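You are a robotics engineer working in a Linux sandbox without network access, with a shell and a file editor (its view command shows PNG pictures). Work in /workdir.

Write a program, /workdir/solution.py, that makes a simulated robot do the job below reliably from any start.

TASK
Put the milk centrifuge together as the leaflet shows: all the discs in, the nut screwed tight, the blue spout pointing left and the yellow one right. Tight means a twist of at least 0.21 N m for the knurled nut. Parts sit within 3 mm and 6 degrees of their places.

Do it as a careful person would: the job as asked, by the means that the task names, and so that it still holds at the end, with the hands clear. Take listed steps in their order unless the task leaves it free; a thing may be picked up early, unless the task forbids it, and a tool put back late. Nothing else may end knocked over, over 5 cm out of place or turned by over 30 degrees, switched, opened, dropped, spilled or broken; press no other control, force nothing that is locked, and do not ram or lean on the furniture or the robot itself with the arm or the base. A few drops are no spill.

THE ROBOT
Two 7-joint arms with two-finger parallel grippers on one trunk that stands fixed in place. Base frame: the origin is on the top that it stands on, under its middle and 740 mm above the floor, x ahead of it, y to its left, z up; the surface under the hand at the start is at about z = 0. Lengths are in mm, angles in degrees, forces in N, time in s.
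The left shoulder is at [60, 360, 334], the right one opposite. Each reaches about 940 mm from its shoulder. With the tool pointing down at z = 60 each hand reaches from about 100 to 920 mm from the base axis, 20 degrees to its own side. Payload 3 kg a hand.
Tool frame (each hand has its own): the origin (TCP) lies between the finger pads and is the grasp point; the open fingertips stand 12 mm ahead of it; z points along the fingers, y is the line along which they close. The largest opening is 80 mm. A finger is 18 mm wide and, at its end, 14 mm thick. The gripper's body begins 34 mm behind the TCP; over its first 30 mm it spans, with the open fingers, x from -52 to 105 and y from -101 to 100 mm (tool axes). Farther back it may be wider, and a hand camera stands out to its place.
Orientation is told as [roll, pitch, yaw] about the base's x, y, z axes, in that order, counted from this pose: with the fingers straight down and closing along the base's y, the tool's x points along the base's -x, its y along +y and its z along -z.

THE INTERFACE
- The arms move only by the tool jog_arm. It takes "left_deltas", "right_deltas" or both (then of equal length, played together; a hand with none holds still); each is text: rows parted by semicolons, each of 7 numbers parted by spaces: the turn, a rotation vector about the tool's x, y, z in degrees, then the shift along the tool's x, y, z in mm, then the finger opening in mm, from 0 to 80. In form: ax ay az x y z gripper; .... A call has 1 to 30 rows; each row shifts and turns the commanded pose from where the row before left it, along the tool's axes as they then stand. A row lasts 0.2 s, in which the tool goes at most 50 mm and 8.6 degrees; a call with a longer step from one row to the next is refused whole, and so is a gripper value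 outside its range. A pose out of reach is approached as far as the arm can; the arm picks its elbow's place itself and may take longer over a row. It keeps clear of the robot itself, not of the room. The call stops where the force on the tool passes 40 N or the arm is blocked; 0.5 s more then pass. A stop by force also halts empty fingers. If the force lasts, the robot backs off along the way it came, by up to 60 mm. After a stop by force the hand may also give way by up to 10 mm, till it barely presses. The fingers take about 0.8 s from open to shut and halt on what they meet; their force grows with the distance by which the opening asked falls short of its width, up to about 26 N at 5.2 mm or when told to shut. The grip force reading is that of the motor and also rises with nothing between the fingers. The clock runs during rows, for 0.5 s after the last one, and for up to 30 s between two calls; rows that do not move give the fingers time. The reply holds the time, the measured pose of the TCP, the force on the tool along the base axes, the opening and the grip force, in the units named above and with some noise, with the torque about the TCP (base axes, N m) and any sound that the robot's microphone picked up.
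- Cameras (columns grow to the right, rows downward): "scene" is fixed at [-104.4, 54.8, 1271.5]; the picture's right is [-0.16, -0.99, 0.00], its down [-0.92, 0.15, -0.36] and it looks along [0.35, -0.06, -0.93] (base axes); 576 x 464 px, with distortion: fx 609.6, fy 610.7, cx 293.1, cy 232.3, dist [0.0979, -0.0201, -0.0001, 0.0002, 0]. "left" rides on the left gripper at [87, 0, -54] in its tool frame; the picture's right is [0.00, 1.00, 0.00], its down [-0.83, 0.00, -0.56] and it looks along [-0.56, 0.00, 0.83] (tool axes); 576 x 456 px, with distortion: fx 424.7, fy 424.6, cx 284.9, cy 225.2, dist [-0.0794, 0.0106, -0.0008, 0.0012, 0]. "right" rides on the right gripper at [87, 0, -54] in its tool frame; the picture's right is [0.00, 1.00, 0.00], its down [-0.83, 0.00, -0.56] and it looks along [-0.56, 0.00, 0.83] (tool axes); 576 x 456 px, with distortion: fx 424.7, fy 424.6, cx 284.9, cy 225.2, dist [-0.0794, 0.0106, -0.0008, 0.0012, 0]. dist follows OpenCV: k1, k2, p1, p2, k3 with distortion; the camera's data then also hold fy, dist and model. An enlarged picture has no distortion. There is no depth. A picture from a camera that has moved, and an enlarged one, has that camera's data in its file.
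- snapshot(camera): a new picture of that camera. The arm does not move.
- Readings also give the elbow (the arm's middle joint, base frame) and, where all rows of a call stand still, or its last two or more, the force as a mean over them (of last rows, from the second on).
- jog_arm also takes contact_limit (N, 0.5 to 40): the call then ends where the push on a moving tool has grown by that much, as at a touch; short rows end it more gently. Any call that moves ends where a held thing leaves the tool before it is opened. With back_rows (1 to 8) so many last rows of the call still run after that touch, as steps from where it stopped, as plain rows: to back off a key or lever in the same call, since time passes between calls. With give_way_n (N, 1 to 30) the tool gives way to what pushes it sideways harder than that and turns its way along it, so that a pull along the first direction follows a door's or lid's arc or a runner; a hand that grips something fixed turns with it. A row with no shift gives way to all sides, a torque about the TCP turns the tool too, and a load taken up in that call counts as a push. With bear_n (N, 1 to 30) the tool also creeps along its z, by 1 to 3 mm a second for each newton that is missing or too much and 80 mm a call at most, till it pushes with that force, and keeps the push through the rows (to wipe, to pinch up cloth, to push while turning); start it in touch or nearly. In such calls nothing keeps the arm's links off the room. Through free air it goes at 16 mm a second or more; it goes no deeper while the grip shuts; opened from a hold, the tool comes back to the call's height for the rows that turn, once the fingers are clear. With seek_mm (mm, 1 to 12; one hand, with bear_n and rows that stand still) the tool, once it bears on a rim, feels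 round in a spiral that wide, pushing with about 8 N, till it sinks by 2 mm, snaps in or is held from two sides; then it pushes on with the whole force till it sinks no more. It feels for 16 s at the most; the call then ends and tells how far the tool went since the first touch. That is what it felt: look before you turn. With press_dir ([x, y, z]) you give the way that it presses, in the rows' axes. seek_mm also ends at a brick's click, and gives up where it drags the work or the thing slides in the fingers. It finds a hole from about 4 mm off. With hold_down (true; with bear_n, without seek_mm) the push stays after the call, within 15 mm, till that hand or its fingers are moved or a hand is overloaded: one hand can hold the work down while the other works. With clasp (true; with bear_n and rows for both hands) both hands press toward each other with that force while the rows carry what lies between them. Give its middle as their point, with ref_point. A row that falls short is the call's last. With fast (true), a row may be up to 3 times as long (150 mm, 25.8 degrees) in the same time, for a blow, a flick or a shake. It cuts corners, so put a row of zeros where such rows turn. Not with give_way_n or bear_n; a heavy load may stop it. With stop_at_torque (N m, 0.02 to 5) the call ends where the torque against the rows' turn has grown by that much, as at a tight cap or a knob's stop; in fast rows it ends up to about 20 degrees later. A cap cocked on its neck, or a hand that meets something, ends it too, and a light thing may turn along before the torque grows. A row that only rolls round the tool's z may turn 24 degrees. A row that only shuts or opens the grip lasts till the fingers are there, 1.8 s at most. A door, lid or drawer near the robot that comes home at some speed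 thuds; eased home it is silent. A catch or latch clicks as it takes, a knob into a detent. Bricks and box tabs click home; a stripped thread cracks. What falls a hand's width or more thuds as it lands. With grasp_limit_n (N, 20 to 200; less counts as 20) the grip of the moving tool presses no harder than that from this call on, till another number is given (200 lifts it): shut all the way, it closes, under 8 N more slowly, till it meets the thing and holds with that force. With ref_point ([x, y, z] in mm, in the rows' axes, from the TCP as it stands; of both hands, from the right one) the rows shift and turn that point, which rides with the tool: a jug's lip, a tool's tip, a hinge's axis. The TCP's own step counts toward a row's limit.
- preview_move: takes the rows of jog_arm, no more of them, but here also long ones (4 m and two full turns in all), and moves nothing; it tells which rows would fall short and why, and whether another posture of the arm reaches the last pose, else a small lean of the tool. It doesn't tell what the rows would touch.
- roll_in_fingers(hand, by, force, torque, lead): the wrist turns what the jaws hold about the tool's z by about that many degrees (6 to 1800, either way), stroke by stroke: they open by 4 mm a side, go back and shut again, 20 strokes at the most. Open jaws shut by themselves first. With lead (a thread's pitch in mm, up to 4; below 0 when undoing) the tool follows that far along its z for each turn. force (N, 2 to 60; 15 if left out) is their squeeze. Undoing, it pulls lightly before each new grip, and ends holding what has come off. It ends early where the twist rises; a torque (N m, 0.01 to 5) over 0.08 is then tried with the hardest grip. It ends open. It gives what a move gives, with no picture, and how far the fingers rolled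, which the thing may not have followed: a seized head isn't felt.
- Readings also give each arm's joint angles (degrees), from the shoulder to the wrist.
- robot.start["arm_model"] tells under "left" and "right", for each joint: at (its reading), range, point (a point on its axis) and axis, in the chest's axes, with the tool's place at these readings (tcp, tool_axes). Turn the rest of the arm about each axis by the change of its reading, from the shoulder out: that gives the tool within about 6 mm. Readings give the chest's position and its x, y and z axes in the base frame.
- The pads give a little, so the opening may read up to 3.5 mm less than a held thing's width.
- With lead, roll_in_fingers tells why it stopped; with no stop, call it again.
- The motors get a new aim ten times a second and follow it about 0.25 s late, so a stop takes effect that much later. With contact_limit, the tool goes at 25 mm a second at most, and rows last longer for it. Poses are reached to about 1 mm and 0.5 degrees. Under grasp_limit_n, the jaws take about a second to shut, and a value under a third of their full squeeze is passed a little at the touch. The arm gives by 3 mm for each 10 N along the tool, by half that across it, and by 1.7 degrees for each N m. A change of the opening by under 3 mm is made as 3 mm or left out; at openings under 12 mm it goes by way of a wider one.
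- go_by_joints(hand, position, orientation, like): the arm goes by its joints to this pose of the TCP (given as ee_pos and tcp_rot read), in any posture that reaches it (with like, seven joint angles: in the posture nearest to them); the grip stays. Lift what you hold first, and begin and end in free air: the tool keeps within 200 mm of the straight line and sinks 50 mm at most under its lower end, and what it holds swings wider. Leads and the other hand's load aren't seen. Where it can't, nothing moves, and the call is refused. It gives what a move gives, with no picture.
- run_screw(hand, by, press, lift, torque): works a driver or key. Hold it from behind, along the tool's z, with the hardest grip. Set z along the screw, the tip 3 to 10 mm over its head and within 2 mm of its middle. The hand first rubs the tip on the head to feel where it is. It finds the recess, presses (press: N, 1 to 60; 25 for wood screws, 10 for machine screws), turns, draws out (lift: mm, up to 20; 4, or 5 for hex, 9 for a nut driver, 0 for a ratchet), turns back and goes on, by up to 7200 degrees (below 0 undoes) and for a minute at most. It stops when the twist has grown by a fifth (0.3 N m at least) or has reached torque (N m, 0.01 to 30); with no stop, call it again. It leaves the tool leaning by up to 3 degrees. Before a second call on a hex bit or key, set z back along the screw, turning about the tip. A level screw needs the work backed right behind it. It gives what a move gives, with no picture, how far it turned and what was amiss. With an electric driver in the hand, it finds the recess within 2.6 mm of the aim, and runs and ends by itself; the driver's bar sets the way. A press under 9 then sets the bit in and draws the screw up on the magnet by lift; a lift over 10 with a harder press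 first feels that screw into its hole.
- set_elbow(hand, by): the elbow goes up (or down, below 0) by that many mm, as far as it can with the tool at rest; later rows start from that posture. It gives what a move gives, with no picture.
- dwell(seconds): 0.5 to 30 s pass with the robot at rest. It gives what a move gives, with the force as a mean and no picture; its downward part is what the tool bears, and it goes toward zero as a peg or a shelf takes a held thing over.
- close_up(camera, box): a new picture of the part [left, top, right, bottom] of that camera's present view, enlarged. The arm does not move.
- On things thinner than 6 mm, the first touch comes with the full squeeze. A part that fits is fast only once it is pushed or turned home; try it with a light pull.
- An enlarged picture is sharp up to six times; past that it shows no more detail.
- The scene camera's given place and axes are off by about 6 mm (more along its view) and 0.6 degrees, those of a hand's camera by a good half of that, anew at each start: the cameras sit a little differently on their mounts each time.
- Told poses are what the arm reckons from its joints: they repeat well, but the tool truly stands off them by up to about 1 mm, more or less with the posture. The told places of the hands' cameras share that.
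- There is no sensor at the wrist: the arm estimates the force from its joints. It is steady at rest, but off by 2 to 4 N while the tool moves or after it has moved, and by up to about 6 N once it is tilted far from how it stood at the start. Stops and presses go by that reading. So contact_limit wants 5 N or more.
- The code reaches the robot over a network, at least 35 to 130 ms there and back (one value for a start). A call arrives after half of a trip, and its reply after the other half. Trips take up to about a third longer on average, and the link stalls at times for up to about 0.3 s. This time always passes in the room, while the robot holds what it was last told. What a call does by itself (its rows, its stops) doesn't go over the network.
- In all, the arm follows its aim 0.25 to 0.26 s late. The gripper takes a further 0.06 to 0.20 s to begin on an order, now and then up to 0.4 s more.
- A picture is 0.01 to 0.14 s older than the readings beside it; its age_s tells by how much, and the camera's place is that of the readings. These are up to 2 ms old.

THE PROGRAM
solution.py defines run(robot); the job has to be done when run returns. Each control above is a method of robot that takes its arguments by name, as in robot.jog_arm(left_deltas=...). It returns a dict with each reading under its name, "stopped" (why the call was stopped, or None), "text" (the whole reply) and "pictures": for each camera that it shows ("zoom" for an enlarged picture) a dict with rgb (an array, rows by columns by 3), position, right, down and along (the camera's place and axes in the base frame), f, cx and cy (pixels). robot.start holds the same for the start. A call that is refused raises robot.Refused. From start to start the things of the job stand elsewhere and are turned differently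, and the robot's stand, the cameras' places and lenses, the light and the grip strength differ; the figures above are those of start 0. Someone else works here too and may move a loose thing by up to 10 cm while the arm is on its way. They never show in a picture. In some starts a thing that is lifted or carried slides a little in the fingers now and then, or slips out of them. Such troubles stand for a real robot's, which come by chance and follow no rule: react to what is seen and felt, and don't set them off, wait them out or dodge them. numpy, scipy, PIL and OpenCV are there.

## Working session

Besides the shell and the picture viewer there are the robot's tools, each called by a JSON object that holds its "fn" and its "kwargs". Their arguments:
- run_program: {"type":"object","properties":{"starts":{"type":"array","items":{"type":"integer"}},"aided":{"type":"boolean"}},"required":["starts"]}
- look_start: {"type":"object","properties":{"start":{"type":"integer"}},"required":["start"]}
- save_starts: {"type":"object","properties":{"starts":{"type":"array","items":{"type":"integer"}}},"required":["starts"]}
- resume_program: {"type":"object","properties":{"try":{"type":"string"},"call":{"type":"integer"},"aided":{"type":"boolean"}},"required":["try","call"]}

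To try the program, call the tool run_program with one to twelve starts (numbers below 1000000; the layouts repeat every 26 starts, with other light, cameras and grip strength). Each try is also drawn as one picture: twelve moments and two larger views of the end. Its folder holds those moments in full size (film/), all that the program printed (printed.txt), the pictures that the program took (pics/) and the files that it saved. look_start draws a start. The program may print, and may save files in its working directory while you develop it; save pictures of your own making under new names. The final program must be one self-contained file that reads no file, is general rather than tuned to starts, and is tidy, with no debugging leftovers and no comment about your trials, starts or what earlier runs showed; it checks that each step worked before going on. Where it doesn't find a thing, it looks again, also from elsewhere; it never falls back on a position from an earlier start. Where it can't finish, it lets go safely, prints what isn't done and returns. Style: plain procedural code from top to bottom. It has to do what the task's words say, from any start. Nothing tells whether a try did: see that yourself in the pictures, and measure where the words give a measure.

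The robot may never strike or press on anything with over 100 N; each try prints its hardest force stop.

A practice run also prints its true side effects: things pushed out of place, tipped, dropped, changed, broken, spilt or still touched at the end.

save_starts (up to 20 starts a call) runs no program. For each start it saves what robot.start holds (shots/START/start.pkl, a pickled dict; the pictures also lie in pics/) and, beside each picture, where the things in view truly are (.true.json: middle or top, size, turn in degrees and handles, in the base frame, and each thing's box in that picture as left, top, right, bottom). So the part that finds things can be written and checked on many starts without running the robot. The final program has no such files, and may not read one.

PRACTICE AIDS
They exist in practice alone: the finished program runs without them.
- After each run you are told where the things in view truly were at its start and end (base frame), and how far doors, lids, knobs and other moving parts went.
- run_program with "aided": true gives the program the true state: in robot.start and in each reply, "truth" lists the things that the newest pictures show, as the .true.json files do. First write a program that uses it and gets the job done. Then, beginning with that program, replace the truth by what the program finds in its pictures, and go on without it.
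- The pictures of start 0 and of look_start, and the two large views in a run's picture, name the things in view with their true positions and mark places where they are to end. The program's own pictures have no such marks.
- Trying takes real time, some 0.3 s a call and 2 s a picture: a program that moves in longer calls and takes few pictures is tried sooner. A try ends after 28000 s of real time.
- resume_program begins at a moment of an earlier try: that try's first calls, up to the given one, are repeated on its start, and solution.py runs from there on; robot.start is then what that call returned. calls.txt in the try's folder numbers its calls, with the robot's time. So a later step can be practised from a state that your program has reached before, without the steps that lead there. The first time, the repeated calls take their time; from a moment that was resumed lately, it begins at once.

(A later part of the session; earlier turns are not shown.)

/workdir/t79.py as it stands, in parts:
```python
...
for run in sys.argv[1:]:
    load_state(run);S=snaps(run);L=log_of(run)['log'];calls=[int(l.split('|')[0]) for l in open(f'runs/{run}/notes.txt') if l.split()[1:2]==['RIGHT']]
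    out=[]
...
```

```bash
cd /workdir; grep -H "spout points" runs/047*/notes.txt | sed 's/runs\/047_//; s/\/notes.txt//' | cut -c1-100; echo; awk -F'|' '$1>=70 && $1<=92' runs/047_start110/notes.txt | cut -c1-200; sed -n '78,92p' runs/047_start110/calls.txt | cut -c1-200
```

```text
start107:745|991|1659 spout points 4 89.43 89.60 0.10 0.18
start107:785|1044|1726 spout points 4 -91.90 -90.55 0.05 0.24
start109:923|1360|2095 spout points 4 89.94 89.56 0.44 0.18
start109:968|1421|2162 spout points 4 -90.85 -91.91 1.91 0.29
start111:666|856|1540 spout points 4 89.98 89.61 0.39 0.14
start111:676|874|1557 spout points 4 89.61 89.53 0.47 0.14
start111:686|891|1573 spout points 4 89.53 89.68 0.32 0.14
start111:696|908|1589 spout points 4 89.68 89.79 0.21 0.14
start111:706|925|1605 spout points 4 89.79 89.70 0.30 0.14
start111:716|942|1622 spout points 4 89.70 89.60 0.40 0.14
start111:726|959|1638 spout points 4 89.60 89.50 0.50 0.15
start111:774|1022|1717 spout points 4 -91.97 -91.58 1.58 0.24
start112:648|829|1384 spout points 4 90.40 90.08 0.42 0.22
start112:687|885|1445 spout points 4 -90.09 -89.69 0.19 0.23
start113:818|1223|2163 spout points 4 89.44 89.18 0.82 0.17
start113:862|1281|2232 spout points 4 -88.82 -87.68 2.32 0.21
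start114:756|1046|2020 spout points 4 89.86 90.34 0.34 0.14
start114:766|1065|2037 spout points 4 90.34 90.39 0.39 0.13
start114:776|1082|2052 spout points 4 90.39 89.60 0.40 0.13
start114:786|1100|2068 spout points 4 89.60 90.16 0.16 0.14
start114:796|1118|2084 spout points 4 90.16 89.51 0.49 0.14
start114:806|1136|2101 spout points 4 89.51 89.48 0.52 0.14
start114:816|1154|2116 spout points 4 89.48 89.31 0.69 0.17
start114:897|1264|2239 spout points 4 -89.19 -88.50 1.50 0.24
start115:731|1007|1702 spout points 4 90.61 90.17 0.33 0.26
start115:794|1110|1826 spout points 4 -89.09 -90.49 0.99 0.27
start116:671|921|1527 spout points 4 90.27 89.97 0.03 0.14
start116:681|939|1544 spout points 4 89.97 90.27 0.27 0.15
start116:691|957|1560 spout points 4 90.27 89.98 0.02 0.16
start116:751|1065|1695 spout points 4 -87.81 -86.94 3.06 0.27
start116:751|1065|1695 SETBACK the yellow spout points 3 degrees off
start116:792|1123|1758 spout points 4 -90.03 -89.75 0.25 0.29
start95:684|943|1533 spout points 4 90.74 91.54 1.04 0.15
start95:725|998|1595 spout points 4 -89.50 -89.46 0.04 0.23
start96:845|1155|1915 spout points 4 90.02 89.90 0.60 0.20
start96:886|1212|1982 spout points 4 -89.51 -90.35 0.85 0.21

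70|128|391 seated base [ 0.2 -0.6 -0.5] tilt 0.46 yaw 0.00 0.41 off [ 0.2 -0.6 -0.5] 0.41
70|128|391    level [ 0.1 -0.4 -0.1] 0.38
70|128|391 RIGHT
70|128|391 ===== ring
72|132|396    review ring 0.66 1.05
72|132|396 plan ring left [-14.9  58.3  -9.9  64.8   2.9  99.1  -9. ] pitch 42 span 5.50 82.38 99
77|138|401 measured ring [627.8 560.1  -1.5] [ 0.  -1.5 -1.5] tilt 0.18 0.57
77|138|401    level [627.8 560.3  -0.2] 0.50
79|139|403 measured ring [628.1 560.2  -1.1] [ 0.3 -0.1 -0.9] tilt 0.32 0.50
79|139|403    level [628.2 560.4  -0.4] 0.43
83|144|407    lower  -0.43
83|144|407 down [ 0.1  0.  -0.4] [1.5, -0.4, 0.3]
84|145|409 shut 3.80 34.00 [2.9, 0.7, 1.5]
85|145|410 gripped [ -9.7 -32.3  13.6] [-0.3  0.4 -0.2] 0.45 free [-0.4 -0.2  0.6] [0.4 0.6 0.3] 0.50
88|148|415 in hand ring same 0.46 slid 0.50 [-0.6 -0.3  0.8] [1.2 0.  1.1] 3.80 of 0.50
88|148|415 place ring [ 47.6  10.6  -1.7 124.2   1.2  87.    1. ] 54.87
89|151|418 STOPPED go_by_joints stopped (left hand): the held thing left the tool; the commanded pose is now the measured one
89|151|418 SOUND heard: thud
89|151|418 SETBACK the left arm was stopped on its way: stopped (left hand): the held thing left the tool; the commanded pose is now the measured one
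89|151|418 ===== ring
90|152|420 SOUND heard: thud, thud, thud
78 139.0 s jog_arm
79 139.2 s snapshot
80 140.1 s jog_arm
81 140.9 s jog_arm
82 142.1 s jog_arm
83 143.6 s jog_arm
84 145.0 s jog_arm
85 145.1 s snapshot
86 147.0 s jog_arm
87 148.2 s jog_arm
88 148.3 s snapshot
89 150.6 s go_by_joints
90 152.0 s go_by_joints
91 152.2 s snapshot
92 154.8 s go_by_joints
```

```bash
cd /workdir; sed -n '/===== cone/,$p' runs/047_start121/notes.txt | cut -c1-170 | head -40; echo; grep -E "firm|then|nut \[|shut|=====.*nut" runs/047_start113/notes.txt | sed -n '/===== nut/,$p' | cut -c1-130 | head -40
```

```text
107|173|431 ===== cone
111|182|442    review disc 0.63 1.37
111|182|442    review disc 0.55 1.23
111|182|442    review disc 0.69 1.35
111|182|442    review disc 0.67 1.32
111|182|442    review cone 0.56 1.58
111|182|442    review disc 0.64 1.01
111|182|442 plan cone right [ 44.7  75.8  61.6  55.2 -46.7  90.   46. ] pitch 20 span 26.40 62.52 26.75
115|187|447 measured cone [236.3 336.8  -0. ] [ 0.4 -1.  -0. ] tilt 0.17 0.01
115|187|447    level [236.3 336.8  -0. ] 0.01
115|187|447 SETBACK the cone is not where it was
116|189|448 ===== cone
124|205|465 search [236.  337.8] ['cone'] 1 cone [175.1 311.8   0. ] 0 0.60
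124|205|470    search gives [174.9 311.6  -1.7] 1 0.45
124|205|512 SETBACK no hand gets to the cone
125|238|531 ===== cone
133|254|547 search [174.9 311.6] ['cone'] 1 cone [175.1 312.    4. ] 177 0.50
133|254|551    search gives [175.  311.9  -2. ] 1 0.34
139|269|571 refused left [  1.3 -49.6 -14.9 157.  -14.6 105.9  -4.5] [ 53.5 -72.   12.8 166.3   9.9 119.3  -4. ]
140|273|573 refused left [ 26.9 -60.6  -0.5 161.7  -2.3 112.5  -4.9] [ 53.5 -72.   12.8 166.3   9.9 119.3  -4. ]
141|274|574 refused left [ 39.7 -66.4   6.6 164.    3.8 115.9  -4.7] [ 53.5 -72.   12.8 166.3   9.9 119.3  -4. ]
142|274|574 left hand would fall short: row 3 (row 3: the arm would meet the robot's body; short by 6.0 mm and 1.0 degrees; no clear posture reaches the last pose from he
143|274|574 refused left [ 39.7 -66.4   6.6 164.    3.8 115.9  -4.7] [ 53.5 -72.   12.8 166.3   9.9 119.3  -4. ]
144|276|575 refused left [ 46.4 -69.4  10.  165.1   7.  117.7  -4.7] [ 53.5 -72.   12.8 166.3   9.9 119.3  -4. ]
144|276|575 refused left [ 46.4 -69.4  10.  165.1   7.  117.7  -4.7] [ 49.9 -70.7  11.4 165.7   8.5 118.5  -4.3]
145|276|575 every row is in reach
147|277|576 refused left [ 55.4 -69.7   7.  165.8   7.1 117.9   0.9] [ 53.5 -72.   12.8 166.3   9.9 119.3  -4. ]
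148|277|576 every row is in reach
164|312|624 search [ 520.  -139.8] ['cone'] 1 cone [ 718.3 -123.2   20.2] 92 0.25
179|350|673 search [250.  580.2] ['cone'] 1 cone [185.1 336.9  42.5] 174 0.28
179|350|677    search gives [176. 311.   0.] 0 0.34
183|362|727 SETBACK no hand gets to the cone
183|362|727 ===== cone
189|405|759 search [176. 311.] ['cone'] 1 cone [175.3 311.7   3.8] 177 0.50
189|405|763    search gives [175.4 311.5   0. ] 0 0.37
189|405|802 SETBACK no hand gets to the cone
190|437|818 ===== cone
198|453|833 search [175.4 311.5] ['cone'] 1 cone [175.1 312.    3.8] 177 0.37
198|453|838    search gives [175.3 311.5   0. ] 0 0.26
204|469|854 search [305.4 311.5] ['cone'] 1 cone [459.  117.5  27.9] 112 0.26

486|626|1027 ===== nut
494|636|1038 measured nut [ 425.3 -464.5   -0.5] [ 0.6  1.2 -0.5] tilt 0.33 0.42
496|638|1039 measured nut [ 425.2 -464.2   -0.4] [ 0.2  0.2 -0.3] tilt 0.82 0.46
501|644|1044 shut 28.80 35.00 [-2.0, 0.9, -0.5]
505|647|1051 place nut [  52.6  -13.1   -1.5  155.1    0.    37.7 -129. ] 51.98
507|652|1056 ===== nut
512|662|1070 search [ 444.4 -264.5] ['nut'] 1 nut [ 283.9 -533.9   15.2] 93 0.23
514|668|1080 search [ 444.4 -264.5] ['nut'] 1 nut [ 426.  -276.3   16.2] 93 0.23
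524|692|1111 search [ 314.4 -264.5] ['nut'] 1 nut [ 212.  -531.7   24.4] 121 0.34
528|704|1124 search [ 314.4 -264.5] ['nut'] 1 nut [ 292.3 -531.8   20.7] 109 0.32
532|717|1141 search [ 444.4 -394.5] ['nut'] 1 nut [ 286.2 -530.4   16.3] 91 0.43
540|739|1168 search [ 250.  -289.5] ['nut'] 1 nut [ 274.7 -541.6   23.3] 120 0.33
543|750|1181 search [ 250.  -289.5] ['nut'] 1 nut [ 192.9 -497.2   16.8] 98 0.27
567|806|1248 measured nut [ 440.6 -272.6   12.9] [ 1.2  0.2 -3.5] tilt 88.85 0.44
569|807|1250 measured nut [ 440.9 -271.9   13.2] [0.2 0.6 0.3] tilt 90.27 0.39
574|814|1256 shut 13.80 36.50 [0.5, -0.9, 0.0]
587|845|1330 shut 30.30 36.30 [5.8, 1.8, -1.8]
591|855|1347 aside nut [ 420.  -229.5    0. ] -0.00 85.45 [ -4.1  -6.4   8.4  24.8 -27.6 -45.5 -34.9]
607|882|1377 measured nut [ 420.1 -230.    -0.6] [ 0.5 -0.8 -0.6] tilt 0.68 0.44
609|884|1379 measured nut [ 420.1 -229.7   -0.3] [-0.  -0.3 -0.2] tilt 0.73 0.45
614|890|1384 shut 28.20 36.50 [1.1, 0.0, -0.4]
618|893|1390 place nut [-26.9  -2.2  85.5 140.3   3.5  39.5  11. ] 49.76
640|923|1432 nut [-0.4  0.3  7.7] 0.45 8.00
647|933|1447 nut [-0.4  0.5  6.3] 0.40 6.79
654|944|1460 nut [-0.4  0.6  5.5] 0.37 5.43
661|954|1471 nut [-0.5  0.5  4.3] 0.40 4.60
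668|964|1484 nut [-0.6  0.5  3.6] 0.39 3.42
675|974|1498 nut [-0.3  0.2  2.7] 0.42 2.66
682|984|1510 nut [-0.6  0.5  1.8] 0.39 1.81
689|994|1524 nut [-0.6  0.6  1.1] 0.37 1.00
695|1008|1550 nut [-0.6  0.7  0.4] 0.36 0.15
701|1022|1575 nut [-0.4  0.8 -0.6] 0.38 -0.71
705|1026|1606    firm at 32.90 [0.25, 0.08, -0.15]
706|1028|1640    then 47.50 [0.19, -0.12, 0.07] 28.50
709|1031|1652 nut [-0.6  0.6 -0.7] 0.35 -0.91
713|1035|1689    firm at 0.90 [0.2, -0.11, -0.1]
714|1037|1729    then 15.70 [0.23, 0.19, 0.21] 28.80
717|1039|1742 nut [-0.7  0.6 -0.7] 0.38 -0.97
720|1049|1865    firm at 179.70 [0.06, 0.19, 0.16]
721|1051|1889    then 194.60 [0.04, 0.15, 0.14] 28.80
```

```bash
cd /workdir; grep -B7 -E "SETBACK" runs/047_start109/notes.txt | grep -vE "review|   level" | cut -c1-190 | head -90; awk -F'|' '$1>=38 && $1<=100' runs/047_start96/notes.txt | grep -vE "review|   level|found" | cut -c1-190 | head -30
```

```text
306|411|718 plan disc left [ -3.4   7.1   6.3 152.8 -17.   47.8 -29. ] pitch 20 span 58 75.69 0.17
310|414|721 measured disc [376.7 364.7   4.9] [-1.2 -0.3  0.6] tilt 12.30 0.55
312|415|722 measured disc [376.5 364.8   4.8] [-0.2  0.1 -0.1] tilt 12.10 0.55
316|420|725    lower stopped in row 6 (left hand): the force on the tool changed  4.21
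318|422|727    lower stopped in row 3 (left hand): the force on the tool changed  4.41
318|422|727 down [ 0.6 -0.1  4.4] [-0.4, -1.5, 1.0]
318|422|727 SETBACK the fingers have missed the disc
--
391|527|852 plan disc left [-28.6   1.8  27.2 162.   -2.5  29.  -44. ] pitch 0 span 58 56.20 -0.88
395|531|856 measured disc [376.9 364.9   5.2] [-0.4 -0.2 -0.8] tilt 12.27 0.57
397|532|858 measured disc [376.6 364.8   4.9] [-0.3 -0.1 -0.3] tilt 12.07 0.60
401|536|861    lower stopped in row 6 (left hand): the force on the tool changed  5.60
402|538|862    lower stopped in row 1 (left hand): the force on the tool changed  5.60
402|538|862 down [0.5 0.2 5.6] [0.4, -1.1, 0.6]
402|538|862 SETBACK the fingers have missed the disc
--
443|627|977 plan disc left [ 96.8  57.4 -81.9 155.7  71.4  65.2  86. ] pitch 0 span 58 59.32 0.05
449|635|984 measured disc [376.7 365.3   5.1] [-0.4  0.2 -1.2] tilt 12.26 0.55
451|636|986 measured disc [377.  364.9   5. ] [ 0.2 -0.5 -0.1] tilt 12.26 0.60
456|642|989    lower stopped in row 6 (left hand): the force on the tool changed  6.13
457|643|990    lower stopped in row 2 (left hand): the force on the tool changed  6.03
457|643|990 down [0.  0.4 6. ] [0.3, 0.6, 0.6]
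457|643|990 SETBACK the fingers have missed the disc
--
466|666|1015 plan disc left [ -1.1   7.4   4.5 151.9 -16.8  49.6 -29. ] pitch 20 span 58 77.93 1.93
470|670|1018 measured disc [376.7 364.8   5. ] [-0.7 -0.2 -0.8] tilt 12.28 0.54
472|671|1020 measured disc [376.6 365.    5. ] [-0.1  0.2  0.1] tilt 12.12 0.55
475|674|1023    lower stopped in row 6 (left hand): the force on the tool changed  4.32
477|676|1024    lower stopped in row 2 (left hand): the force on the tool changed  4.22
477|676|1024 down [-0.  -0.   4.2] [0.3, -1.5, 1.2]
477|676|1024 SETBACK the fingers have missed the disc
--
628|894|1337 down [-0.3  0.4 -0.1] [1.0, 0.3, 0.6]
629|896|1339 shut 43.70 26.00 [1.3, 0.3, 0.7]
630|896|1340 gripped [-0.8  0.  55.2] [ 0.7  0.5 -0.4] 0.61 free [-0.2  0.   0.1] [-0.  -0.2  0. ] 0.62
633|899|1344 in hand hood same 0.61 slid 0.60 [-0.1 -0.1  0. ] [ 0.1 -0.1  0. ] 43.70 of 0.62
633|899|1344 place hood [-12.9 -47.6  60.1 155.6  46.1  62.8 -19. ] 45.48
634|901|1347 STOPPED go_by_joints stopped (left hand): the held thing left the tool; the commanded pose is now the measured one
634|901|1347 SOUND heard: thud
634|901|1347 SETBACK the left arm was stopped on its way: stopped (left hand): the held thing left the tool; the commanded pose is now the measured one
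--
781|1118|1812 ===== blue spout
783|1124|1819 plan blue spout right [ -31.3   36.2   79.7  156.3  -68.6   38.6 -149. ] pitch 0 span 21 86.53 73.43
789|1134|1831 measured blue spout [ 212.6 -117.7   -0.2] [ 1.6  1.6 -0.2] tilt 1.73 0.04
789|1134|1831 SETBACK the blue spout is not where it was
--
823|1204|1916 refused right [  9.8  -0.3  49.4 118.8 111.9 -16.1 -18.6] [  13.6   12.2   50.4  116.5   43.7   18.2 -103.8]
823|1204|1917 refused right [  9.8  -0.3  49.4 118.8 111.9 -16.1 -18.6] [ 11.7   5.9  49.9 117.6  77.8   1.  -61.2]
824|1204|1917 every row is in reach
824|1204|1917 refused right [  9.8  -0.3  49.4 118.8 111.9 -16.1 -18.6] [  17.4   24.6   51.4  114.1  -24.5   52.5 -189. ]
824|1204|1917 refused right [  9.8  -0.3  49.4 118.8 111.9 -16.1 -18.6] [  13.6   12.2   50.4  116.5   43.7   18.2 -103.8]
824|1204|1918 refused right [  9.8  -0.3  49.4 118.8 111.9 -16.1 -18.6] [ 11.7   5.9  49.9 117.6  77.8   1.  -61.2]
825|1204|1918 every row is in reach
825|1204|1918 SETBACK the right arm finds no way
--
844|1228|1945 measured blue spout [ 620.1 -439.6   -1.1] [ 0.1  0.1 -1.2] tilt 0.94 0.51
851|1236|1951    lower  -0.25
851|1236|1951 down [-0.2  0.  -0.3] [1.4, 1.4, 0.6]
852|1238|1952 shut 20.80 25.80 [1.4, 1.4, 0.7]
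853|1238|1953 gripped [-84.1   0.1  26.9] [-0.  -0.1 -0. ] 0.80 free [-0.   0.1  0.2] [-0.   0.1 -0. ] 0.80
854|1240|1955 STOPPED jog_arm stopped in row 6 (right hand): the held thing left the tool; the commanded pose is now the measured one
854|1240|1955 SETBACK the blue spout does not come up
--
865|1273|1997 measured blue spout [ 620.8 -439.1   49.1] [ 0.2 -0.  -0.6] tilt 179.82 0.41
867|1274|1998 measured blue spout [ 620.8 -439.    48.8] [-0.   0.1 -0.3] tilt 179.87 0.43
873|1282|2004    lower  0.11
873|1282|2004 down [-0.4 -0.   0.1] [0.6, -0.4, 2.2]
874|1284|2005 shut 2.50 26.20 [0.2, -0.5, 2.2]
875|1284|2006 gripped [ -1.5 -46.3   1.2] [1.3 0.1 0.1] 0.34 free [ 0.1  0.  -0.1] [-0.  -0.   0.1] 0.35
877|1287|2010 STOPPED jog_arm stopped in row 3 (right hand): the held thing left the tool; the commanded pose is now the measured one
877|1287|2010 SETBACK the blue spout does not come up
--
1080|1551|2310 down [-0.3  0.2  0.2] [0.6, 0.9, 0.5]
1081|1553|2311 shut 1.90 25.70 [0.6, 1.5, 0.2]
1082|1553|2312 gripped [ 1.1 62.3 76.7] [-0.  -1.2  0.2] 0.42 free [-0.  0. -0.] [-0.  0. -0.] 0.41
1085|1556|2317 in hand tank same 0.41 slid 0.41 [-0.4  0.2  0.6] [ 0.1 -0.1 -0. ] 1.90 of 0.41
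1085|1556|2317 place tank [  9.4  10.5  46.  114.9  -1.6  62.3 -34. ] 55.15
1086|1558|2319 STOPPED go_by_joints stopped (right hand): the held thing left the tool; the commanded pose is now the measured one
1086|1558|2319 SOUND heard: thud
1086|1558|2319 SETBACK the right arm was stopped on its way: stopped (right hand): the held thing left the tool; the commanded pose is now the measured one
38|54|74 machine yaw 0.50 leaflet [ 612.9 -200.2] 0.02 0.60
38|54|76 wood [270.9  54.2] [157.8 319.8] 5.40
38|54|76 wood [ 546. -399.] [54. 52.] 90.00
38|54|247 ===== base
38|54|265 make room disc 15.13
42|90|299 plan disc left [ 39.1  28.   29.8 131.6 -86.1  32.6 -69. ] pitch 32 span 58 36.46 -1.88
48|98|307 measured disc [ 248.1 -125.5    3.5] [ 0.4  0.3 -0.3] tilt 10.28 0.61
50|99|309 measured disc [ 248.3 -125.4    3.6] [0.2 0.1 0.1] tilt 10.14 0.61
53|102|311    lower stopped in row 6 (left hand): the force on the tool changed  5.26
55|104|313    lower stopped in row 3 (left hand): the force on the tool changed  5.06
55|104|313 down [ 0.3 -0.3  5.1] [-1.6, 0.1, 1.4]
55|104|313 SETBACK the fingers have missed the disc
56|106|315 ===== base
59|116|338 plan base left [ 37.3  30.5   5.9 110.5  -4.7  39.2 -59. ] pitch 0 span 19 98.55 68.20
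63|121|343 measured base [517.6 -66.2  -1. ] [-0.  -0.4 -1. ] tilt 0.24 0.57
65|122|345 measured base [517.8 -66.2  -1.1] [ 0.1 -0.3 -0.7] tilt 0.22 0.53
69|127|348    lower  0.17
69|127|348 down [0.5 0.2 0.2] [-3.0, 1.0, -0.1]
70|129|350 shut 18.10 27.20 [-2.8, 1.9, 0.0]
71|129|351 gripped [-0.8  0.3 47.5] [ 0.7 -0.1 -0.4] 0.52 free [-0.1 -0.   0.1] [0.1 0.  0. ] 0.53
74|132|357 in hand base same 0.50 slid 0.50 [-0.1 -0.   0. ] [ 0.  -0.1  0. ] 18.10 of 0.53
74|132|357 place base [ 51.6  17.5  15.4 110.7  -6.2  52.6 -64. ] 54.96
78|135|364 in hand base same 0.50 slid 0.50 [-0.  0.  0.] [-0.  -0.1 -0. ] 18.10 of 0.53
80|136|367 in hand base same 0.52 slid 0.52 [-0. -0.  0.] [ 0.  -0.1  0. ] 18.10 of 0.53
80|136|367 under [ 0.1 -0.3 -0. ] 0.38
86|147|382    lower  1.95
86|147|382 lowered [ 0.4 -0.4 -0.5] home 0.00 [-1.8, 0.9, 2.7]
90|151|387 seated base [ 0.2  0.1 -1.2] tilt 0.22 yaw -0.00 0.49 off [ 0.2  0.1 -1.2] 0.49
90|151|387 RIGHT
90|151|387 ===== ring
```

```bash
cd /workdir && ls && wc -l src/* && cat ed.py && cat sm.sh
```

```text
__pycache__
ba0.py
ba1.py
build.py
cal0.pkl
e60.py
e61.py
e62.py
e63.py
e64.py
e71.py
e72.py
e73.py
ed.py
exp.py
final.py
final_out.py
hard.pkl
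kin.py
lab.py
look1.py
look2.py
mini.py
mont.py
notes.txt
nut.pkl
off.py
pics
prof.py
refine.py
runs
shots
show.py
sm.sh
solution.py
src
src_023
src_028
src_035
src_036b
src_037
src_041
src_045
src_047
start0
t1.py
t10.py
t11.py
t12.py
t13.py
t14.py
t15.py
t16.py
t17.py
t18.py
t19.py
t2.py
t20.py
t21.py
t22.py
t23.py
t24.py
t25.py
t26.py
t27.py
t28.py
t29.py
t3.py
t30.py
t31.py
t32.py
t33.py
t34.py
t35.py
t36.py
t37.py
t38.py
t39.py
t4.py
t40.py
t41.py
t42.py
t43.py
t44.py
t45.py
t46.py
t47.py
t48.py
t49.py
t5.py
t50.py
t51.py
t52.py
t53.py
t54.py
t55.py
t56.py
t57.py
t58.py
t59.py
t6.py
t60.py
t61.py
t62.py
t63.py
t64.py
t65.py
t66.py
t67.py
t68.py
t69.py
t7.py
t70.py
t71.py
t72.py
t73.py
t74.py
t75.py
t76.py
t77.py
t78.py
t79.py
t8.py
t80.py
t9.py
t_survey.py
tap81.pkl
tl.py
v
x1.py
x2.py
x3.py
x4.py
x5.py
x6.py
x7.py
x_oracle.py
    96 src/a_head.py
   151 src/b_parts.py
   222 src/c_arm.py
   154 src/d_vision.py
   220 src/e_survey.py
   182 src/f_motion.py
   155 src/g_task.py
   550 src/h_pick.py
   406 src/i_place.py
   105 src/z_dev.py
  2241 total
import glob
def sub(old,new):
    fs=[f for f in sorted(glob.glob('src/*.py')) if old in open(f).read()]
    assert len(fs)==1 and open(fs[0]).read().count(old)==1,(fs,old)
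    s=open(fs[0]).read();open(fs[0],'w').write(s.replace(old,new))
def between(a,b,new):
    fs=[f for f in sorted(glob.glob('src/*.py')) if a in open(f).read() and 'z_dev' not in f]
    assert len(fs)==1,(fs,a)
    s=open(fs[0]).read();i=s.index(a);j=s.index(b,i) if b else len(s);open(fs[0],'w').write(s[:i]+new+s[j:])
#!/bin/bash
# short account of a run
grep -E "SETBACK|WRONG|SOUND|firm|aside|end gaps|make room|moved|search|tipped|touch|pulled|pressed|tower|calibrated|STOPPED|Traceback|Error" runs/$1/notes.txt | grep -v "torque grew" | cut -c1-${2:-150}
```

```bash
cd /workdir && cat src/a_head* src/b_parts* src/c_arm*
```

```text
"""Puts the milk centrifuge together.

The hand cameras are calibrated on the bolted-down machine, the table is surveyed, and then each
part in turn is measured from close by, picked up, measured again in the fingers, lowered onto
the machine by touch and checked where it sits. Lengths are in mm, angles in degrees.
"""
from contextlib import suppress
from itertools import product
from types import SimpleNamespace as Record

import cv2
import numpy as np
from scipy.optimize import least_squares
from scipy.spatial.transform import Rotation

HANDS = ('left', 'right')
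OTHER = {'left': 'right', 'right': 'left'}
X, Y, Z = np.eye(3)

# What the program knows at the moment; run() fills it.
now = Record()


# ---------------------------------------------------------------- geometry

def turn(axis, degrees):
    """Rotation matrices about a base axis (0, 1 or 2)."""
    a = np.radians(np.asarray(degrees, float))
    i, j = (axis + 1) % 3, (axis + 2) % 3
    R = np.zeros(a.shape + (3, 3))
    R[..., axis, axis] = 1
    R[..., i, i] = R[..., j, j] = np.cos(a)
    R[..., j, i] = np.sin(a)
    R[..., i, j] = -np.sin(a)
    return R


def spin(vector):
    return Rotation.from_rotvec(vector, degrees=True).as_matrix()


def spin_of(R):
    return Rotation.from_matrix(R).as_rotvec(degrees=True)


def pose(place, R=np.eye(3)):
    T = np.eye(4)
    T[:3, :3], T[:3, 3] = R, place
    return T


def apply(T, points):
    return np.asarray(points, float) @ T[:3, :3].T + T[:3, 3]


def raised(T, height):
    return pose(T[:3, 3] + height * Z, T[:3, :3])


def heading(degrees):
    return turn(2, degrees)[..., 0]


def yaw_of(T):
    return np.degrees(np.arctan2(T[1, 0], T[0, 0]))


def tilt_of(T):
    return np.degrees(np.arccos(min(T[2, 2], 1.0)))


def lying(T):
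    return T[2, 2] < 0.7


def wrap(degrees, period=360):
    return (degrees + period / 2) % period - period / 2


def length(v):
    return np.linalg.norm(v, axis=-1)


def unit(v):
    return v / (length(v)[..., None] + 1e-12)


def standing(posts, bottom=-200):
    """Upright posts (x, y, radius, top, bottom) from their first four numbers."""
    return np.column_stack([posts, np.full(len(posts), bottom, float)])


def apart(A, B):
    """The level distance between two poses."""
    return length(A[:2, 3] - B[:2, 3])



# ---------------------------------------------------------------- the parts

CORNERS = np.array([(x, y, z) for x in (-1, 1) for y in (-1, 1) for z in (-1, 1)], float)
BAR_EDGES = np.array([(a, b) for a in range(8) for b in range(a) if length(CORNERS[a] - CORNERS[b]) == 2])


def bar(middle, slope, half, taper=0.0, coat=0.0):
    """A spout, handle or sheet that runs along x: a box, with a coat that rounds it off."""
    T, corners = pose(middle, turn(1, slope)), CORNERS * half
    corners[:, 1] -= taper * CORNERS[:, 0] * CORNERS[:, 1]
    return Record(pose=T, half=np.array(half), taper=taper, coat=coat, corners=apply(T, corners))


def shape(colour, patch, profile, bars=()):
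    """A turned part, from its section as (radius, height) corners.

    Its colour shows from above on the patch: a circle (radius, height), or else some points.
    """
    profile, patch = np.array(profile, float), np.array(patch, float)
    if patch.ndim == 1:
        patch = patch[0] * heading(np.arange(0, 360, 45)) + patch[1] * Z
    radius, height = profile.max(0)
    solid = np.zeros((int(height * 4) + 8, int(radius * 4) + 4), np.uint8)
    cv2.fillPoly(solid, [np.round(profile * 4 + (0, 5)).astype(np.int32)], 1)
    skin = np.vstack([r * heading(np.arange(0, 360, 15)) + z * Z for r, z in profile] + [b.corners for b in bars])
    return Record(colour=colour, patch=patch, profile=profile, bars=bars, radius=radius, height=height, skin=skin,
                  solid=cv2.erode(solid, np.ones((3, 3))) > 0)


SPOUT = bar((75, 0, 23.5), 6, (28, 10.9, 6.8), 1.4)
PARTS = {
    'machine': shape('green', (25, 72), [
        (0, 0), (52, 0), (52, 66), (44.4, 72), (44.4, 76.8), (41, 78.6), (41, 72), (10, 72), (10, 81.6),
        (5, 81.6), (5, 156), (3.2, 158), (0, 158)]),
    'base': shape('grey', (20, 10), [
        (5.4, 0), (36, 0), (36, 6), (29.5, 6), (29.5, 8.6), (28, 10), (9.5, 10), (9.5, 54), (7.5, 56),
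        (5.4, 56)]),
    'ring': shape('red', (32.7, 8), [(30, 1), (35.5, 1), (35.5, 7.3), (30.2, 7.3)]),
    'cone': shape('black', (21, 9), [
        (10, 0), (28, 0), (28, 1.6), (17, 12.8), (13.2, 12.8), (13.2, 46), (11.6, 47.5), (10, 47.5)]),
    'disc': shape('grey', (20, 11), [(29, 0), (29, 2.4), (18, 13.4), (13.6, 13.4), (13.6, 11), (17, 11)]),
    'brass disc': shape('gold', (23, 9), [
        (29, 0), (29, 2.6), (18, 13.6), (18, 22), (13.6, 22), (13.6, 11), (17, 11)]),
    'hood': shape('grey', (14, 52), [
        (5.4, 40), (36, 0), (36, 30), (22, 42), (22, 51), (20.8, 52), (5.4, 52)]),
    'nut': shape('gold', (10, 14), [(5.2, 0), (15.5, 0), (14.6, 12.9), (13.65, 14), (5.3, 14), (5.1, 13.9)]),
    'blue spout': shape('blue', (47, 52), [
        (45.4, -1), (48.6, -1), (48.6, 50.5), (46.4, 50.7), (45.4, 49.2)], [SPOUT]),
    'yellow spout': shape('gold', (47, 38), [
        (41.4, -1), (44.5, -1), (44.5, 4.6), (48.6, 4.6), (48.6, 36.5), (46.4, 36.7), (45.4, 35.2), (45.4, 8),
        (41.4, 8)], [SPOUT]),
    'chamber': shape('grey', (22, 18), [
        (41.4, -1), (44.5, -1), (44.5, 4.6), (48.6, 4.6), (48.6, 40.5), (46.4, 40.7), (45.4, 39.2), (45.4, 17),
        (3, 17), (3, 31), (0, 31), (0, 14), (45.4, 14), (45.4, 8), (41.4, 8)]),
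    'float': shape('red', (15, 16), [(4, 0), (23, 0), (24.8, 2), (24.8, 14), (22.9, 16), (6, 16), (4, 14)]),
    'tank': shape('grey', (28, 11), [
        (7.5, 0), (44.5, 0), (44.5, 5), (48.2, 5), (48.2, 9), (68.2, 31.2), (75, 72), (71.2, 72), (65, 33.8),
        (44.8, 10.8), (10.8, 10.8), (10.8, 23), (8.7, 23), (7.5, 21)]),
    'tap': shape('dark', [(x, 0, 75) for x in (-16, -8, 8, 16)] + [(0, 0, z) for z in (8, 15, 30, 45, 60)], [
        (0, 0), (6.6, 0), (6.6, 10.5), (10, 10.5), (10, 14.4), (3.7, 14.4), (3.7, 68), (0, 68)],
                 [bar((0, 0, 74), 0, (18.9, 3.7, 4), coat=3)]),
    'tube': shape('blue', (0, 0), [(0, 0), (0, 1)], [SPOUT]),
    'leaflet': shape('grey', (0, 0), [(0, 0), (0, 1)], [bar((69.5, 0, 133.5), -62.5, (150.5, 210, 0.1))]),
}
ORDER = ['base', 'ring', 'cone'] + ['disc'] * 7 + [
    'brass disc', 'hood', 'nut', 'blue spout', 'yellow spout', 'chamber', 'float', 'tank', 'tap']
ON_PEG = 18.3  # the height of a disc's rim while it sits on a peg of the board
LEAD, STROKE, TIGHT = 1.5, 220, 0.3  # the nut's thread, one turn of the wrist, the twist (N m) to be reached
OVER_SPINDLE, TAP_HOME, TAP_LENGTH = 170, 196, 82
# The tap on its side, with its handle flat on the table or standing on one end.
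FLAT, PROPPED = (pose(height * Z - 35 * Y, turn(0, slope) @ turn(2, roll)) @ pose(-75 * Z) for height, slope, roll in (
    (6.3, 93.5, 0), (21.5, 78.5, 90)))
# The tilts at which the other parts can come to lie and then look different.
TUMBLES = {'base': (119,), 'cone': (108, 180), 'disc': (180,), 'brass disc': (120, 180), 'hood': (90, 180),
           'nut': (90,), 'blue spout': (90,), 'yellow spout': (90, 180), 'chamber': (90, 180), 'float': (90,)}

# How a part is held: the fingertips' height over its foot and distance from its axis, the lean of
# the wall there, the width between the pads, and how much wider the fingers come to it.
# Then, on the machine: the height of its foot, and the height where its foot meets the guide.
FIELDS = ('tips', 'out', 'lean', 'width', 'spare', 'seat', 'entry')
HANDLING = {name: Record(**dict(zip(FIELDS, values))) for name, *values in [
    ('base', 35, 0, 0, 19, 21, 82, 158),
    ('ring', 1.6, 32.75, 0, 5.5, 16, 87.6, 92),
    ('cone', 26, 0, 0, 26.4, 20, 92, 138),
    ('disc', -1.5, 0, 0, 58, 12, 95.2, 139.5),
    ('brass disc', 14.5, 0, 0, 36, 18, 119.5, 139.5),
    ('hood', 43, 0, 0, 44, 18, 96, 118),
    ('nut', 2, 0, 0, 32, 16, 148, 158),
    ('blue spout', 36, 46.9, 0, 3.4, 16, 72, 79),
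    ('yellow spout', 23, 46.9, 0, 3.4, 16, 118, 124),
    ('chamber', 27, 46.9, 0, 3.4, 16, 150, 156),
    ('float', 7, 0, 0, 50, 16, 168, 182),
    ('tank', 56, 70.7, 8, 2.6, 17, 186, 192),
    ('tap', 67, 0, 0, 14, 20, 203, 209)]}


def inside(part, points):
    """Which points, given in the part's own frame, lie within it."""
    rows, columns = part.solid.shape
    row = np.clip(points[..., 2] * 4 + 5.5, 0, rows - 1).astype(int)
    column = np.minimum(np.hypot(points[..., 0], points[..., 1]) * 4 + 0.5, columns - 1).astype(int)
    within = part.solid[row, column]
    for piece in part.bars:
        local = apply(np.linalg.inv(piece.pose), points)
        beyond = np.abs(local) + piece.taper * local[..., :1] / piece.half[0] * Y - piece.half
        within |= length(np.maximum(beyond, 0)) + np.minimum(beyond.max(-1), 0) < piece.coat - 0.3
    return within


def hidden(part, points, eye):
    """Which points the part hides from the eye; all in the part's own frame."""
    middle, size = part.height / 2 * Z, np.hypot(part.radius, part.height / 2)
    size = max([size] + [length(piece.corners - middle).max() + piece.coat for piece in part.bars])
    rays = unit(eye - points)
    first = np.maximum(((middle - points) * rays).sum(-1) - size, 0.8)
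    steps = first[:, None] + np.arange(0, 2 * size, 1.3)
    return inside(part, points[:, None] + steps[..., None] * rays[:, None]).any(1)


def outline(part, eye):
    """Points on the edges that the eye sees of a part, and the edges' directions there."""
    points, directions, lines = [], [], []
    for (r, z), (r2, z2) in zip(part.profile, np.roll(part.profile, -1, 0)):
        if r > 0:
            angles = np.linspace(0, 360, int(np.clip(2.2 * r, 16, 72)), endpoint=False)
            points.append(r * heading(angles) + z * Z)
            directions.append(heading(angles + 90))
        if z2 > z + 5 and r > 0:
            cosine = (r + (r - r2) / (z2 - z) * (z - eye[2])) / (length(eye[:2]) + 1e-6)
            for side in (-1, 1) if abs(cosine) < 1 else ():
                out = heading(np.degrees(np.arctan2(eye[1], eye[0]) + side * np.arccos(cosine)))
                lines.append((r * out + z * Z, r2 * out + z2 * Z))
    for piece in part.bars:
        for a, b in piece.corners[BAR_EDGES]:
            aside = unit(np.cross(a - eye, b - a))
            aside *= piece.coat * np.sign(aside @ (a - piece.pose[:3, 3]))
            lines.append((a + aside, b + aside))
    for a, b in lines:
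        count = int(np.clip(length(b - a) / 3, 2, 24))
        points.append(a + (b - a) * ((np.arange(count) + 0.5) / count)[:, None])
        directions.append(np.tile(unit(b - a), (count, 1)))
    points, directions = np.vstack(points), np.vstack(directions)
    seen = ~hidden(part, points, eye)
    if part is PARTS['tap']:
        # Black all over, it shows nothing but its contour.
        rays = unit(points - eye)
        behind, aside = points + 100 * rays, 2 * unit(np.cross(rays, directions))
        seen &= ~(hidden(part, behind + aside, eye) & hidden(part, behind - aside, eye))
    return points[seen], directions[seen]

# ---------------------------------------------------------------- the arms

DOWN = np.diag([-1.0, 1.0, -1.0])
MIRROR = {'right': np.eye(3), 'left': np.diag([1.0, -1.0, 1.0])}
SHOULDER = np.array([60.0, -360.0, 334.0])
UPPER_ARM, FOREARM, WRIST = np.array([[82.5, 0, 316], [-82.5, 0, 384], [-88, 0, 207]])
RESTING = np.array([-15.0, -28, 0, 105, 0, 103, -15])
FINGER_AHEAD, PALM = 12.0, 32.0  # from the tool's origin to the fingertips, and back to the gripper's body
PADS = 7 * Z  # where the pads bear on a part, in the tool's frame

# Balls (link, x, y, z, radius) that cover an arm; link 6 is the tool.
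BALLS = np.array(
    [(1, 0, y, 0, 58) for y in (-70, 0, 70)]
    + [(0, 0, y, -70, 56) for y in (-35, 35)]
    + [(2, x, 0, z, 62) for x, z in ((0, 90), (0, 170), (30, 240))]
    + [(3, 0, y, 0, 60) for y in (-55, 55)]
    + [(4, 0, 0, z, 58) for z in (-290, -220)]
    + [(4, 0, y, z, 40) for y in (-80, 80) for z in (-140, -70)]
    + [(4, 0, y, 0, 52) for y in (-75, 0, 75)]
    + [(6, 0, 0, z, 47) for z in (-245, -200, -160, -125)]
    + [(6, 0, y, -120, 26) for y in (-72, 72)]
    + [(6, 0, y, z, 23) for y in (-80, -48, -16, 16, 48, 80) for z in (-55, -85)]
    + [(6, -34, y, z, 18) for y in (-12, 12) for z in (-55, -80)]
    + [(6, 88, y, -56, 19) for y in (-6, 6)] + [(6, 52, 0, -78, 14)], float)
NEAR_BALLS, FAR_BALLS = slice(0, 8), slice(12, None)
# Posts of which the robot keeps clear: its two feet and its mast.
ROBOT_POSTS = standing([(x, y, r, top) for y in (-360, 360)
                        for x, r, top in ((60, 88, 250), (60, 104, 160), (-20, 110, 140))]
                       + [(-45, 0, 60, 1300), (0, 0, 75, 120)])


def pointing(yaw, pitch=0.0):
    """The tool's axes with the fingers down; a pitch swings them toward the camera's side."""
    return turn(2, yaw) @ turn(1, pitch) @ DOWN


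def links(hand, q):
    """The origins and axes of the seven links for joint angles q (..., 7)."""
    q = np.asarray(q, float)
    R = [turn(2, q[..., 0])]
    for k in range(1, 7):
        R.append(R[-1] @ turn(1 if k % 2 else 2, q[..., k]))
    shoulder = np.broadcast_to(SHOULDER, q.shape[:-1] + (3,))
    elbow = shoulder + R[2] @ UPPER_ARM
    wrist = elbow + R[3] @ FOREARM
    origins = [shoulder, shoulder, shoulder, elbow, wrist, wrist, wrist + R[5] @ WRIST]
    M = MIRROR[hand]
    return np.stack(origins, -2) @ M, M @ np.stack(R, -3) @ M


def tool_at(hand, q):
    origins, axes = links(hand, q)
    return pose(origins[6], axes[6])


def postures(hand, T, last=np.arange(-204.0, 116, 5)):
    """All joint angles that put the tool at T, for the given angles of the last joint."""
    M = MIRROR[hand]
    R6 = M @ T[:3, :3] @ M @ turn(2, -last)
    reach = M @ T[:3, 3] - R6 @ WRIST - SHOULDER
    a, b = length(UPPER_ARM), length(FOREARM)
    bend = np.arctan2(UPPER_ARM[0], UPPER_ARM[2]) - np.arctan2(FOREARM[0], FOREARM[2])
    found = []
    with np.errstate(invalid='ignore'):
        q4 = np.degrees(np.arccos((length(reach) ** 2 - a * a - b * b) / (2 * a * b)) + bend)
        d4, d6 = turn(1, -q4) @ UPPER_ARM + FOREARM, np.einsum('nji,nj->ni', R6, reach)
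        twist = np.arcsin(-d6[:, 1] / d4[:, 0])
    for q5 in (twist, np.copysign(np.pi, twist) - twist):
        q6 = np.arctan2(d4[:, 0] * np.cos(q5), d4[:, 2]) - np.arctan2(d6[:, 0], d6[:, 2])
        q5, q6 = np.degrees(q5), wrap(np.degrees(q6) - 80) + 80
        R3 = R6 @ turn(1, -q6) @ turn(2, -q5) @ turn(1, -q4)
        for s in (1, -1):
            shoulder = [np.arctan2(s * R3[:, 1, 2], s * R3[:, 0, 2]),
                        s * np.arccos(np.clip(R3[:, 2, 2], -1, 1)),
                        np.arctan2(s * R3[:, 2, 1], -s * R3[:, 2, 0])]
            found.append(np.column_stack([*np.degrees(shoulder), q4, q5, q6, last]))
    q = np.vstack(found)
    return q[slack(q) > 0.5]


def slack(q):
    """How far the joints are from their ends."""
    return np.minimum(q - now.limits[:, 0], now.limits[:, 1] - q).min(-1)


def arm_balls(hand, q, extra=np.zeros((0, 4))):
    """The middles and radii of the balls round an arm and round what rides on its tool."""
    table = np.vstack([BALLS, np.column_stack([np.full(len(extra), 6), extra])])
    origins, axes = links(hand, q)
    link = table[:, 0].astype(int)
    middles = origins[..., link, :] + np.einsum('...kij,kj->...ki', axes[..., link, :, :], table[:, 1:4])
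    return middles, table[:, 4]


def finger_balls(opening):
    return np.array([(x, side * (opening / 2 + y), z, r) for side in (-1, 1) for x in (-4.5, 4.5)
                     for y, z, r in ((4, 7, 5), (10, 7, 5), (7, -2, 7), (12, -14, 8), (18, -26, 9))])


def hand_balls(T, opening):
    """The middles and radii of balls round a hand at that pose, with some berth round its body."""
    balls = np.vstack([BALLS[BALLS[:, 0] == 6, 1:] + (0, 0, 0, 6), finger_balls(opening)])
    return apply(T, balls[:, :3]), balls[:, 3]


def post_gaps(middles, radii, posts):
    """The least gap between any ball and any upright post (x, y, radius, top, bottom)."""
    middles, posts = middles.astype(np.float32), posts.astype(np.float32)
    side = np.hypot(middles[..., 0, None] - posts[:, 0], middles[..., 1, None] - posts[:, 1]) - posts[:, 2]
    above = np.maximum(middles[..., 2, None] - posts[:, 3], posts[:, 4] - middles[..., 2, None])
    gap = np.hypot(np.maximum(side, 0), np.maximum(above, 0)) + np.minimum(np.maximum(side, above), 0)
    return (gap.min(-1) - radii).min(-1)


def ball_gaps(middles, radii, others, other_radii):
    gap = length(middles[..., :, None, :] - others[..., None, :, :]) - other_radii
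    return (gap.min(-1) - radii).min(-1)


def robot_gap(hand, middles, radii, other):
    """The least gap between an arm and the rest of the robot, with the other arm's joints given."""
    far, far_radii = middles[..., FAR_BALLS, :], radii[FAR_BALLS]
    extra = np.array([(0, y, -10, 26) for y in (-48, 0, 48)])
    if now.held and now.held.hand != hand:
        extra = np.vstack([extra, load_balls(now.held.name, now.held.grip)])
    others = arm_balls(OTHER[hand], other, extra)
    return np.minimum.reduce([
        ball_gaps(far, far_radii, middles[..., NEAR_BALLS, :], radii[NEAR_BALLS]) - 14,
        ball_gaps(middles[..., 5:, :], radii[5:], *others) - 14,
        post_gaps(middles[..., 6:, :], radii[6:], ROBOT_POSTS)])


def room_gap(middles, radii, posts):
    """The least gap between balls and the walls, the leaflet and the given posts."""
    gap = post_gaps(middles, radii, posts)
    for planes in now.solids:
        outside = (middles @ planes[:, :3].T - planes[:, 3]).max(-1)
        gap = np.minimum(gap, (outside - radii).min(-1))
    return gap


def gaps(hand, q, extra, posts, other=None):
    """For each posture: its gaps to the robot, to the room and to the table top."""
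    middles, radii = arm_balls(hand, q, extra)
    moving, moving_radii = middles[..., 6:, :], radii[6:]
    other = joints(OTHER[hand]) if other is None else other
    return np.stack([robot_gap(hand, middles, radii, other), room_gap(moving, moving_radii, posts),
                     (moving[..., 2] - moving_radii).min(-1)], -1)


def way(hand, goal, extra, posts):
    """Postures that lead from the present one to the goal in straight joint moves, or None.

    The way keeps a wide berth, and stays above all loose things, except near its two ends.
    """
    ends = np.array([joints(hand), goal])
    end_gaps, end_tools = gaps(hand, ends, extra, posts), links(hand, ends)[0][:, 6]
    note(*['   end gaps', end_gaps.ravel()] * int(end_gaps[:, 1].min() < 3))
    if end_gaps[1, 1] < 1:
        return None

    def clear(a, b):
        q = np.linspace(a, b, int(np.abs(b - a).max() / 2.5) + 2)
        tools = links(hand, q)[0][:, 6]
        ramps = end_gaps - (1, 3, 3) + length(tools[:, None] - end_tools)[..., None] * (0.03, 0.1, 0.25)
        need = np.minimum(ramps.min(1), (8, 30, 105))
        return all(np.all(gaps(hand, q[k::3], extra, posts) >= need[k::3]) for k in range(min(3, len(q))))

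    def shortened(route):
        short = [route[0]]
        while len(route) > 1:
            far = next(k for k in range(len(route) - 1, 0, -1) if k == 1 or clear(route[0], route[k]))
            short.append(route[far])
            route = route[far:]
        return short[1:]

    def above(q, height):
        options = postures(hand, raised(tool_at(hand, q), height), q[6] + np.arange(-12.0, 13, 3))
        return options[length(options - q).argmin()] if len(options) else q

    if clear(*ends):
        return [goal]
    for height in (60, 130, 220, 320):
        top = end_tools[:, 2].min() + height
        route = [ends[0], *(above(q, max(top - p[2], 20)) for q, p in zip(ends, end_tools)), goal]
        if all(clear(a, b) for a, b in zip(route, route[1:])):
            return shortened(route)

    # Two trees of postures grow from the ends until they see each other.
    trees, parents = [[ends[0]], [goal]], [[None], [None]]
    low = np.maximum(ends.min(0) - (40, 40, 40, 60, 60, 50, 30), now.limits[:, 0] + 4)
    high = np.minimum(ends.max(0) + (40, 40, 40, 15, 60, 50, 30), now.limits[:, 1] - 4)
    for step in range(1500):
        side = step % 2
        aim = now.dice.uniform(low, high)
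        near = length(np.array(trees[side]) - aim).argmin()
        start = trees[side][near]
        new = start + (aim - start) * min(1, now.dice.uniform(15, 70) / length(aim - start))
        if not clear(start, new):
            continue
        trees[side].append(new)
        parents[side].append(near)
        match = length(np.array(trees[1 - side]) - new).argmin()
        if clear(new, trees[1 - side][match]):
            halves = [[], []]
            for s, k in ((side, len(trees[side]) - 1), (1 - side, match)):
                while k is not None:
                    halves[s].append(trees[s][k])
                    k = parents[s][k]
            return shortened(halves[0][::-1] + halves[1])
    return None


def pieces(hand, a, b):
    """Splits a joint move until the tool's path is nearly straight in each piece."""
    path = links(hand, np.linspace(a, b, 15))[0][:, 6]
    line = np.linspace(path[0], path[-1], 15)
    if length(path - line).max() < 130 and path[:, 2].min() > line[:, 2].min() - 30:
        return [b]
    return pieces(hand, a, (a + b) / 2) + pieces(hand, (a + b) / 2, b)
```

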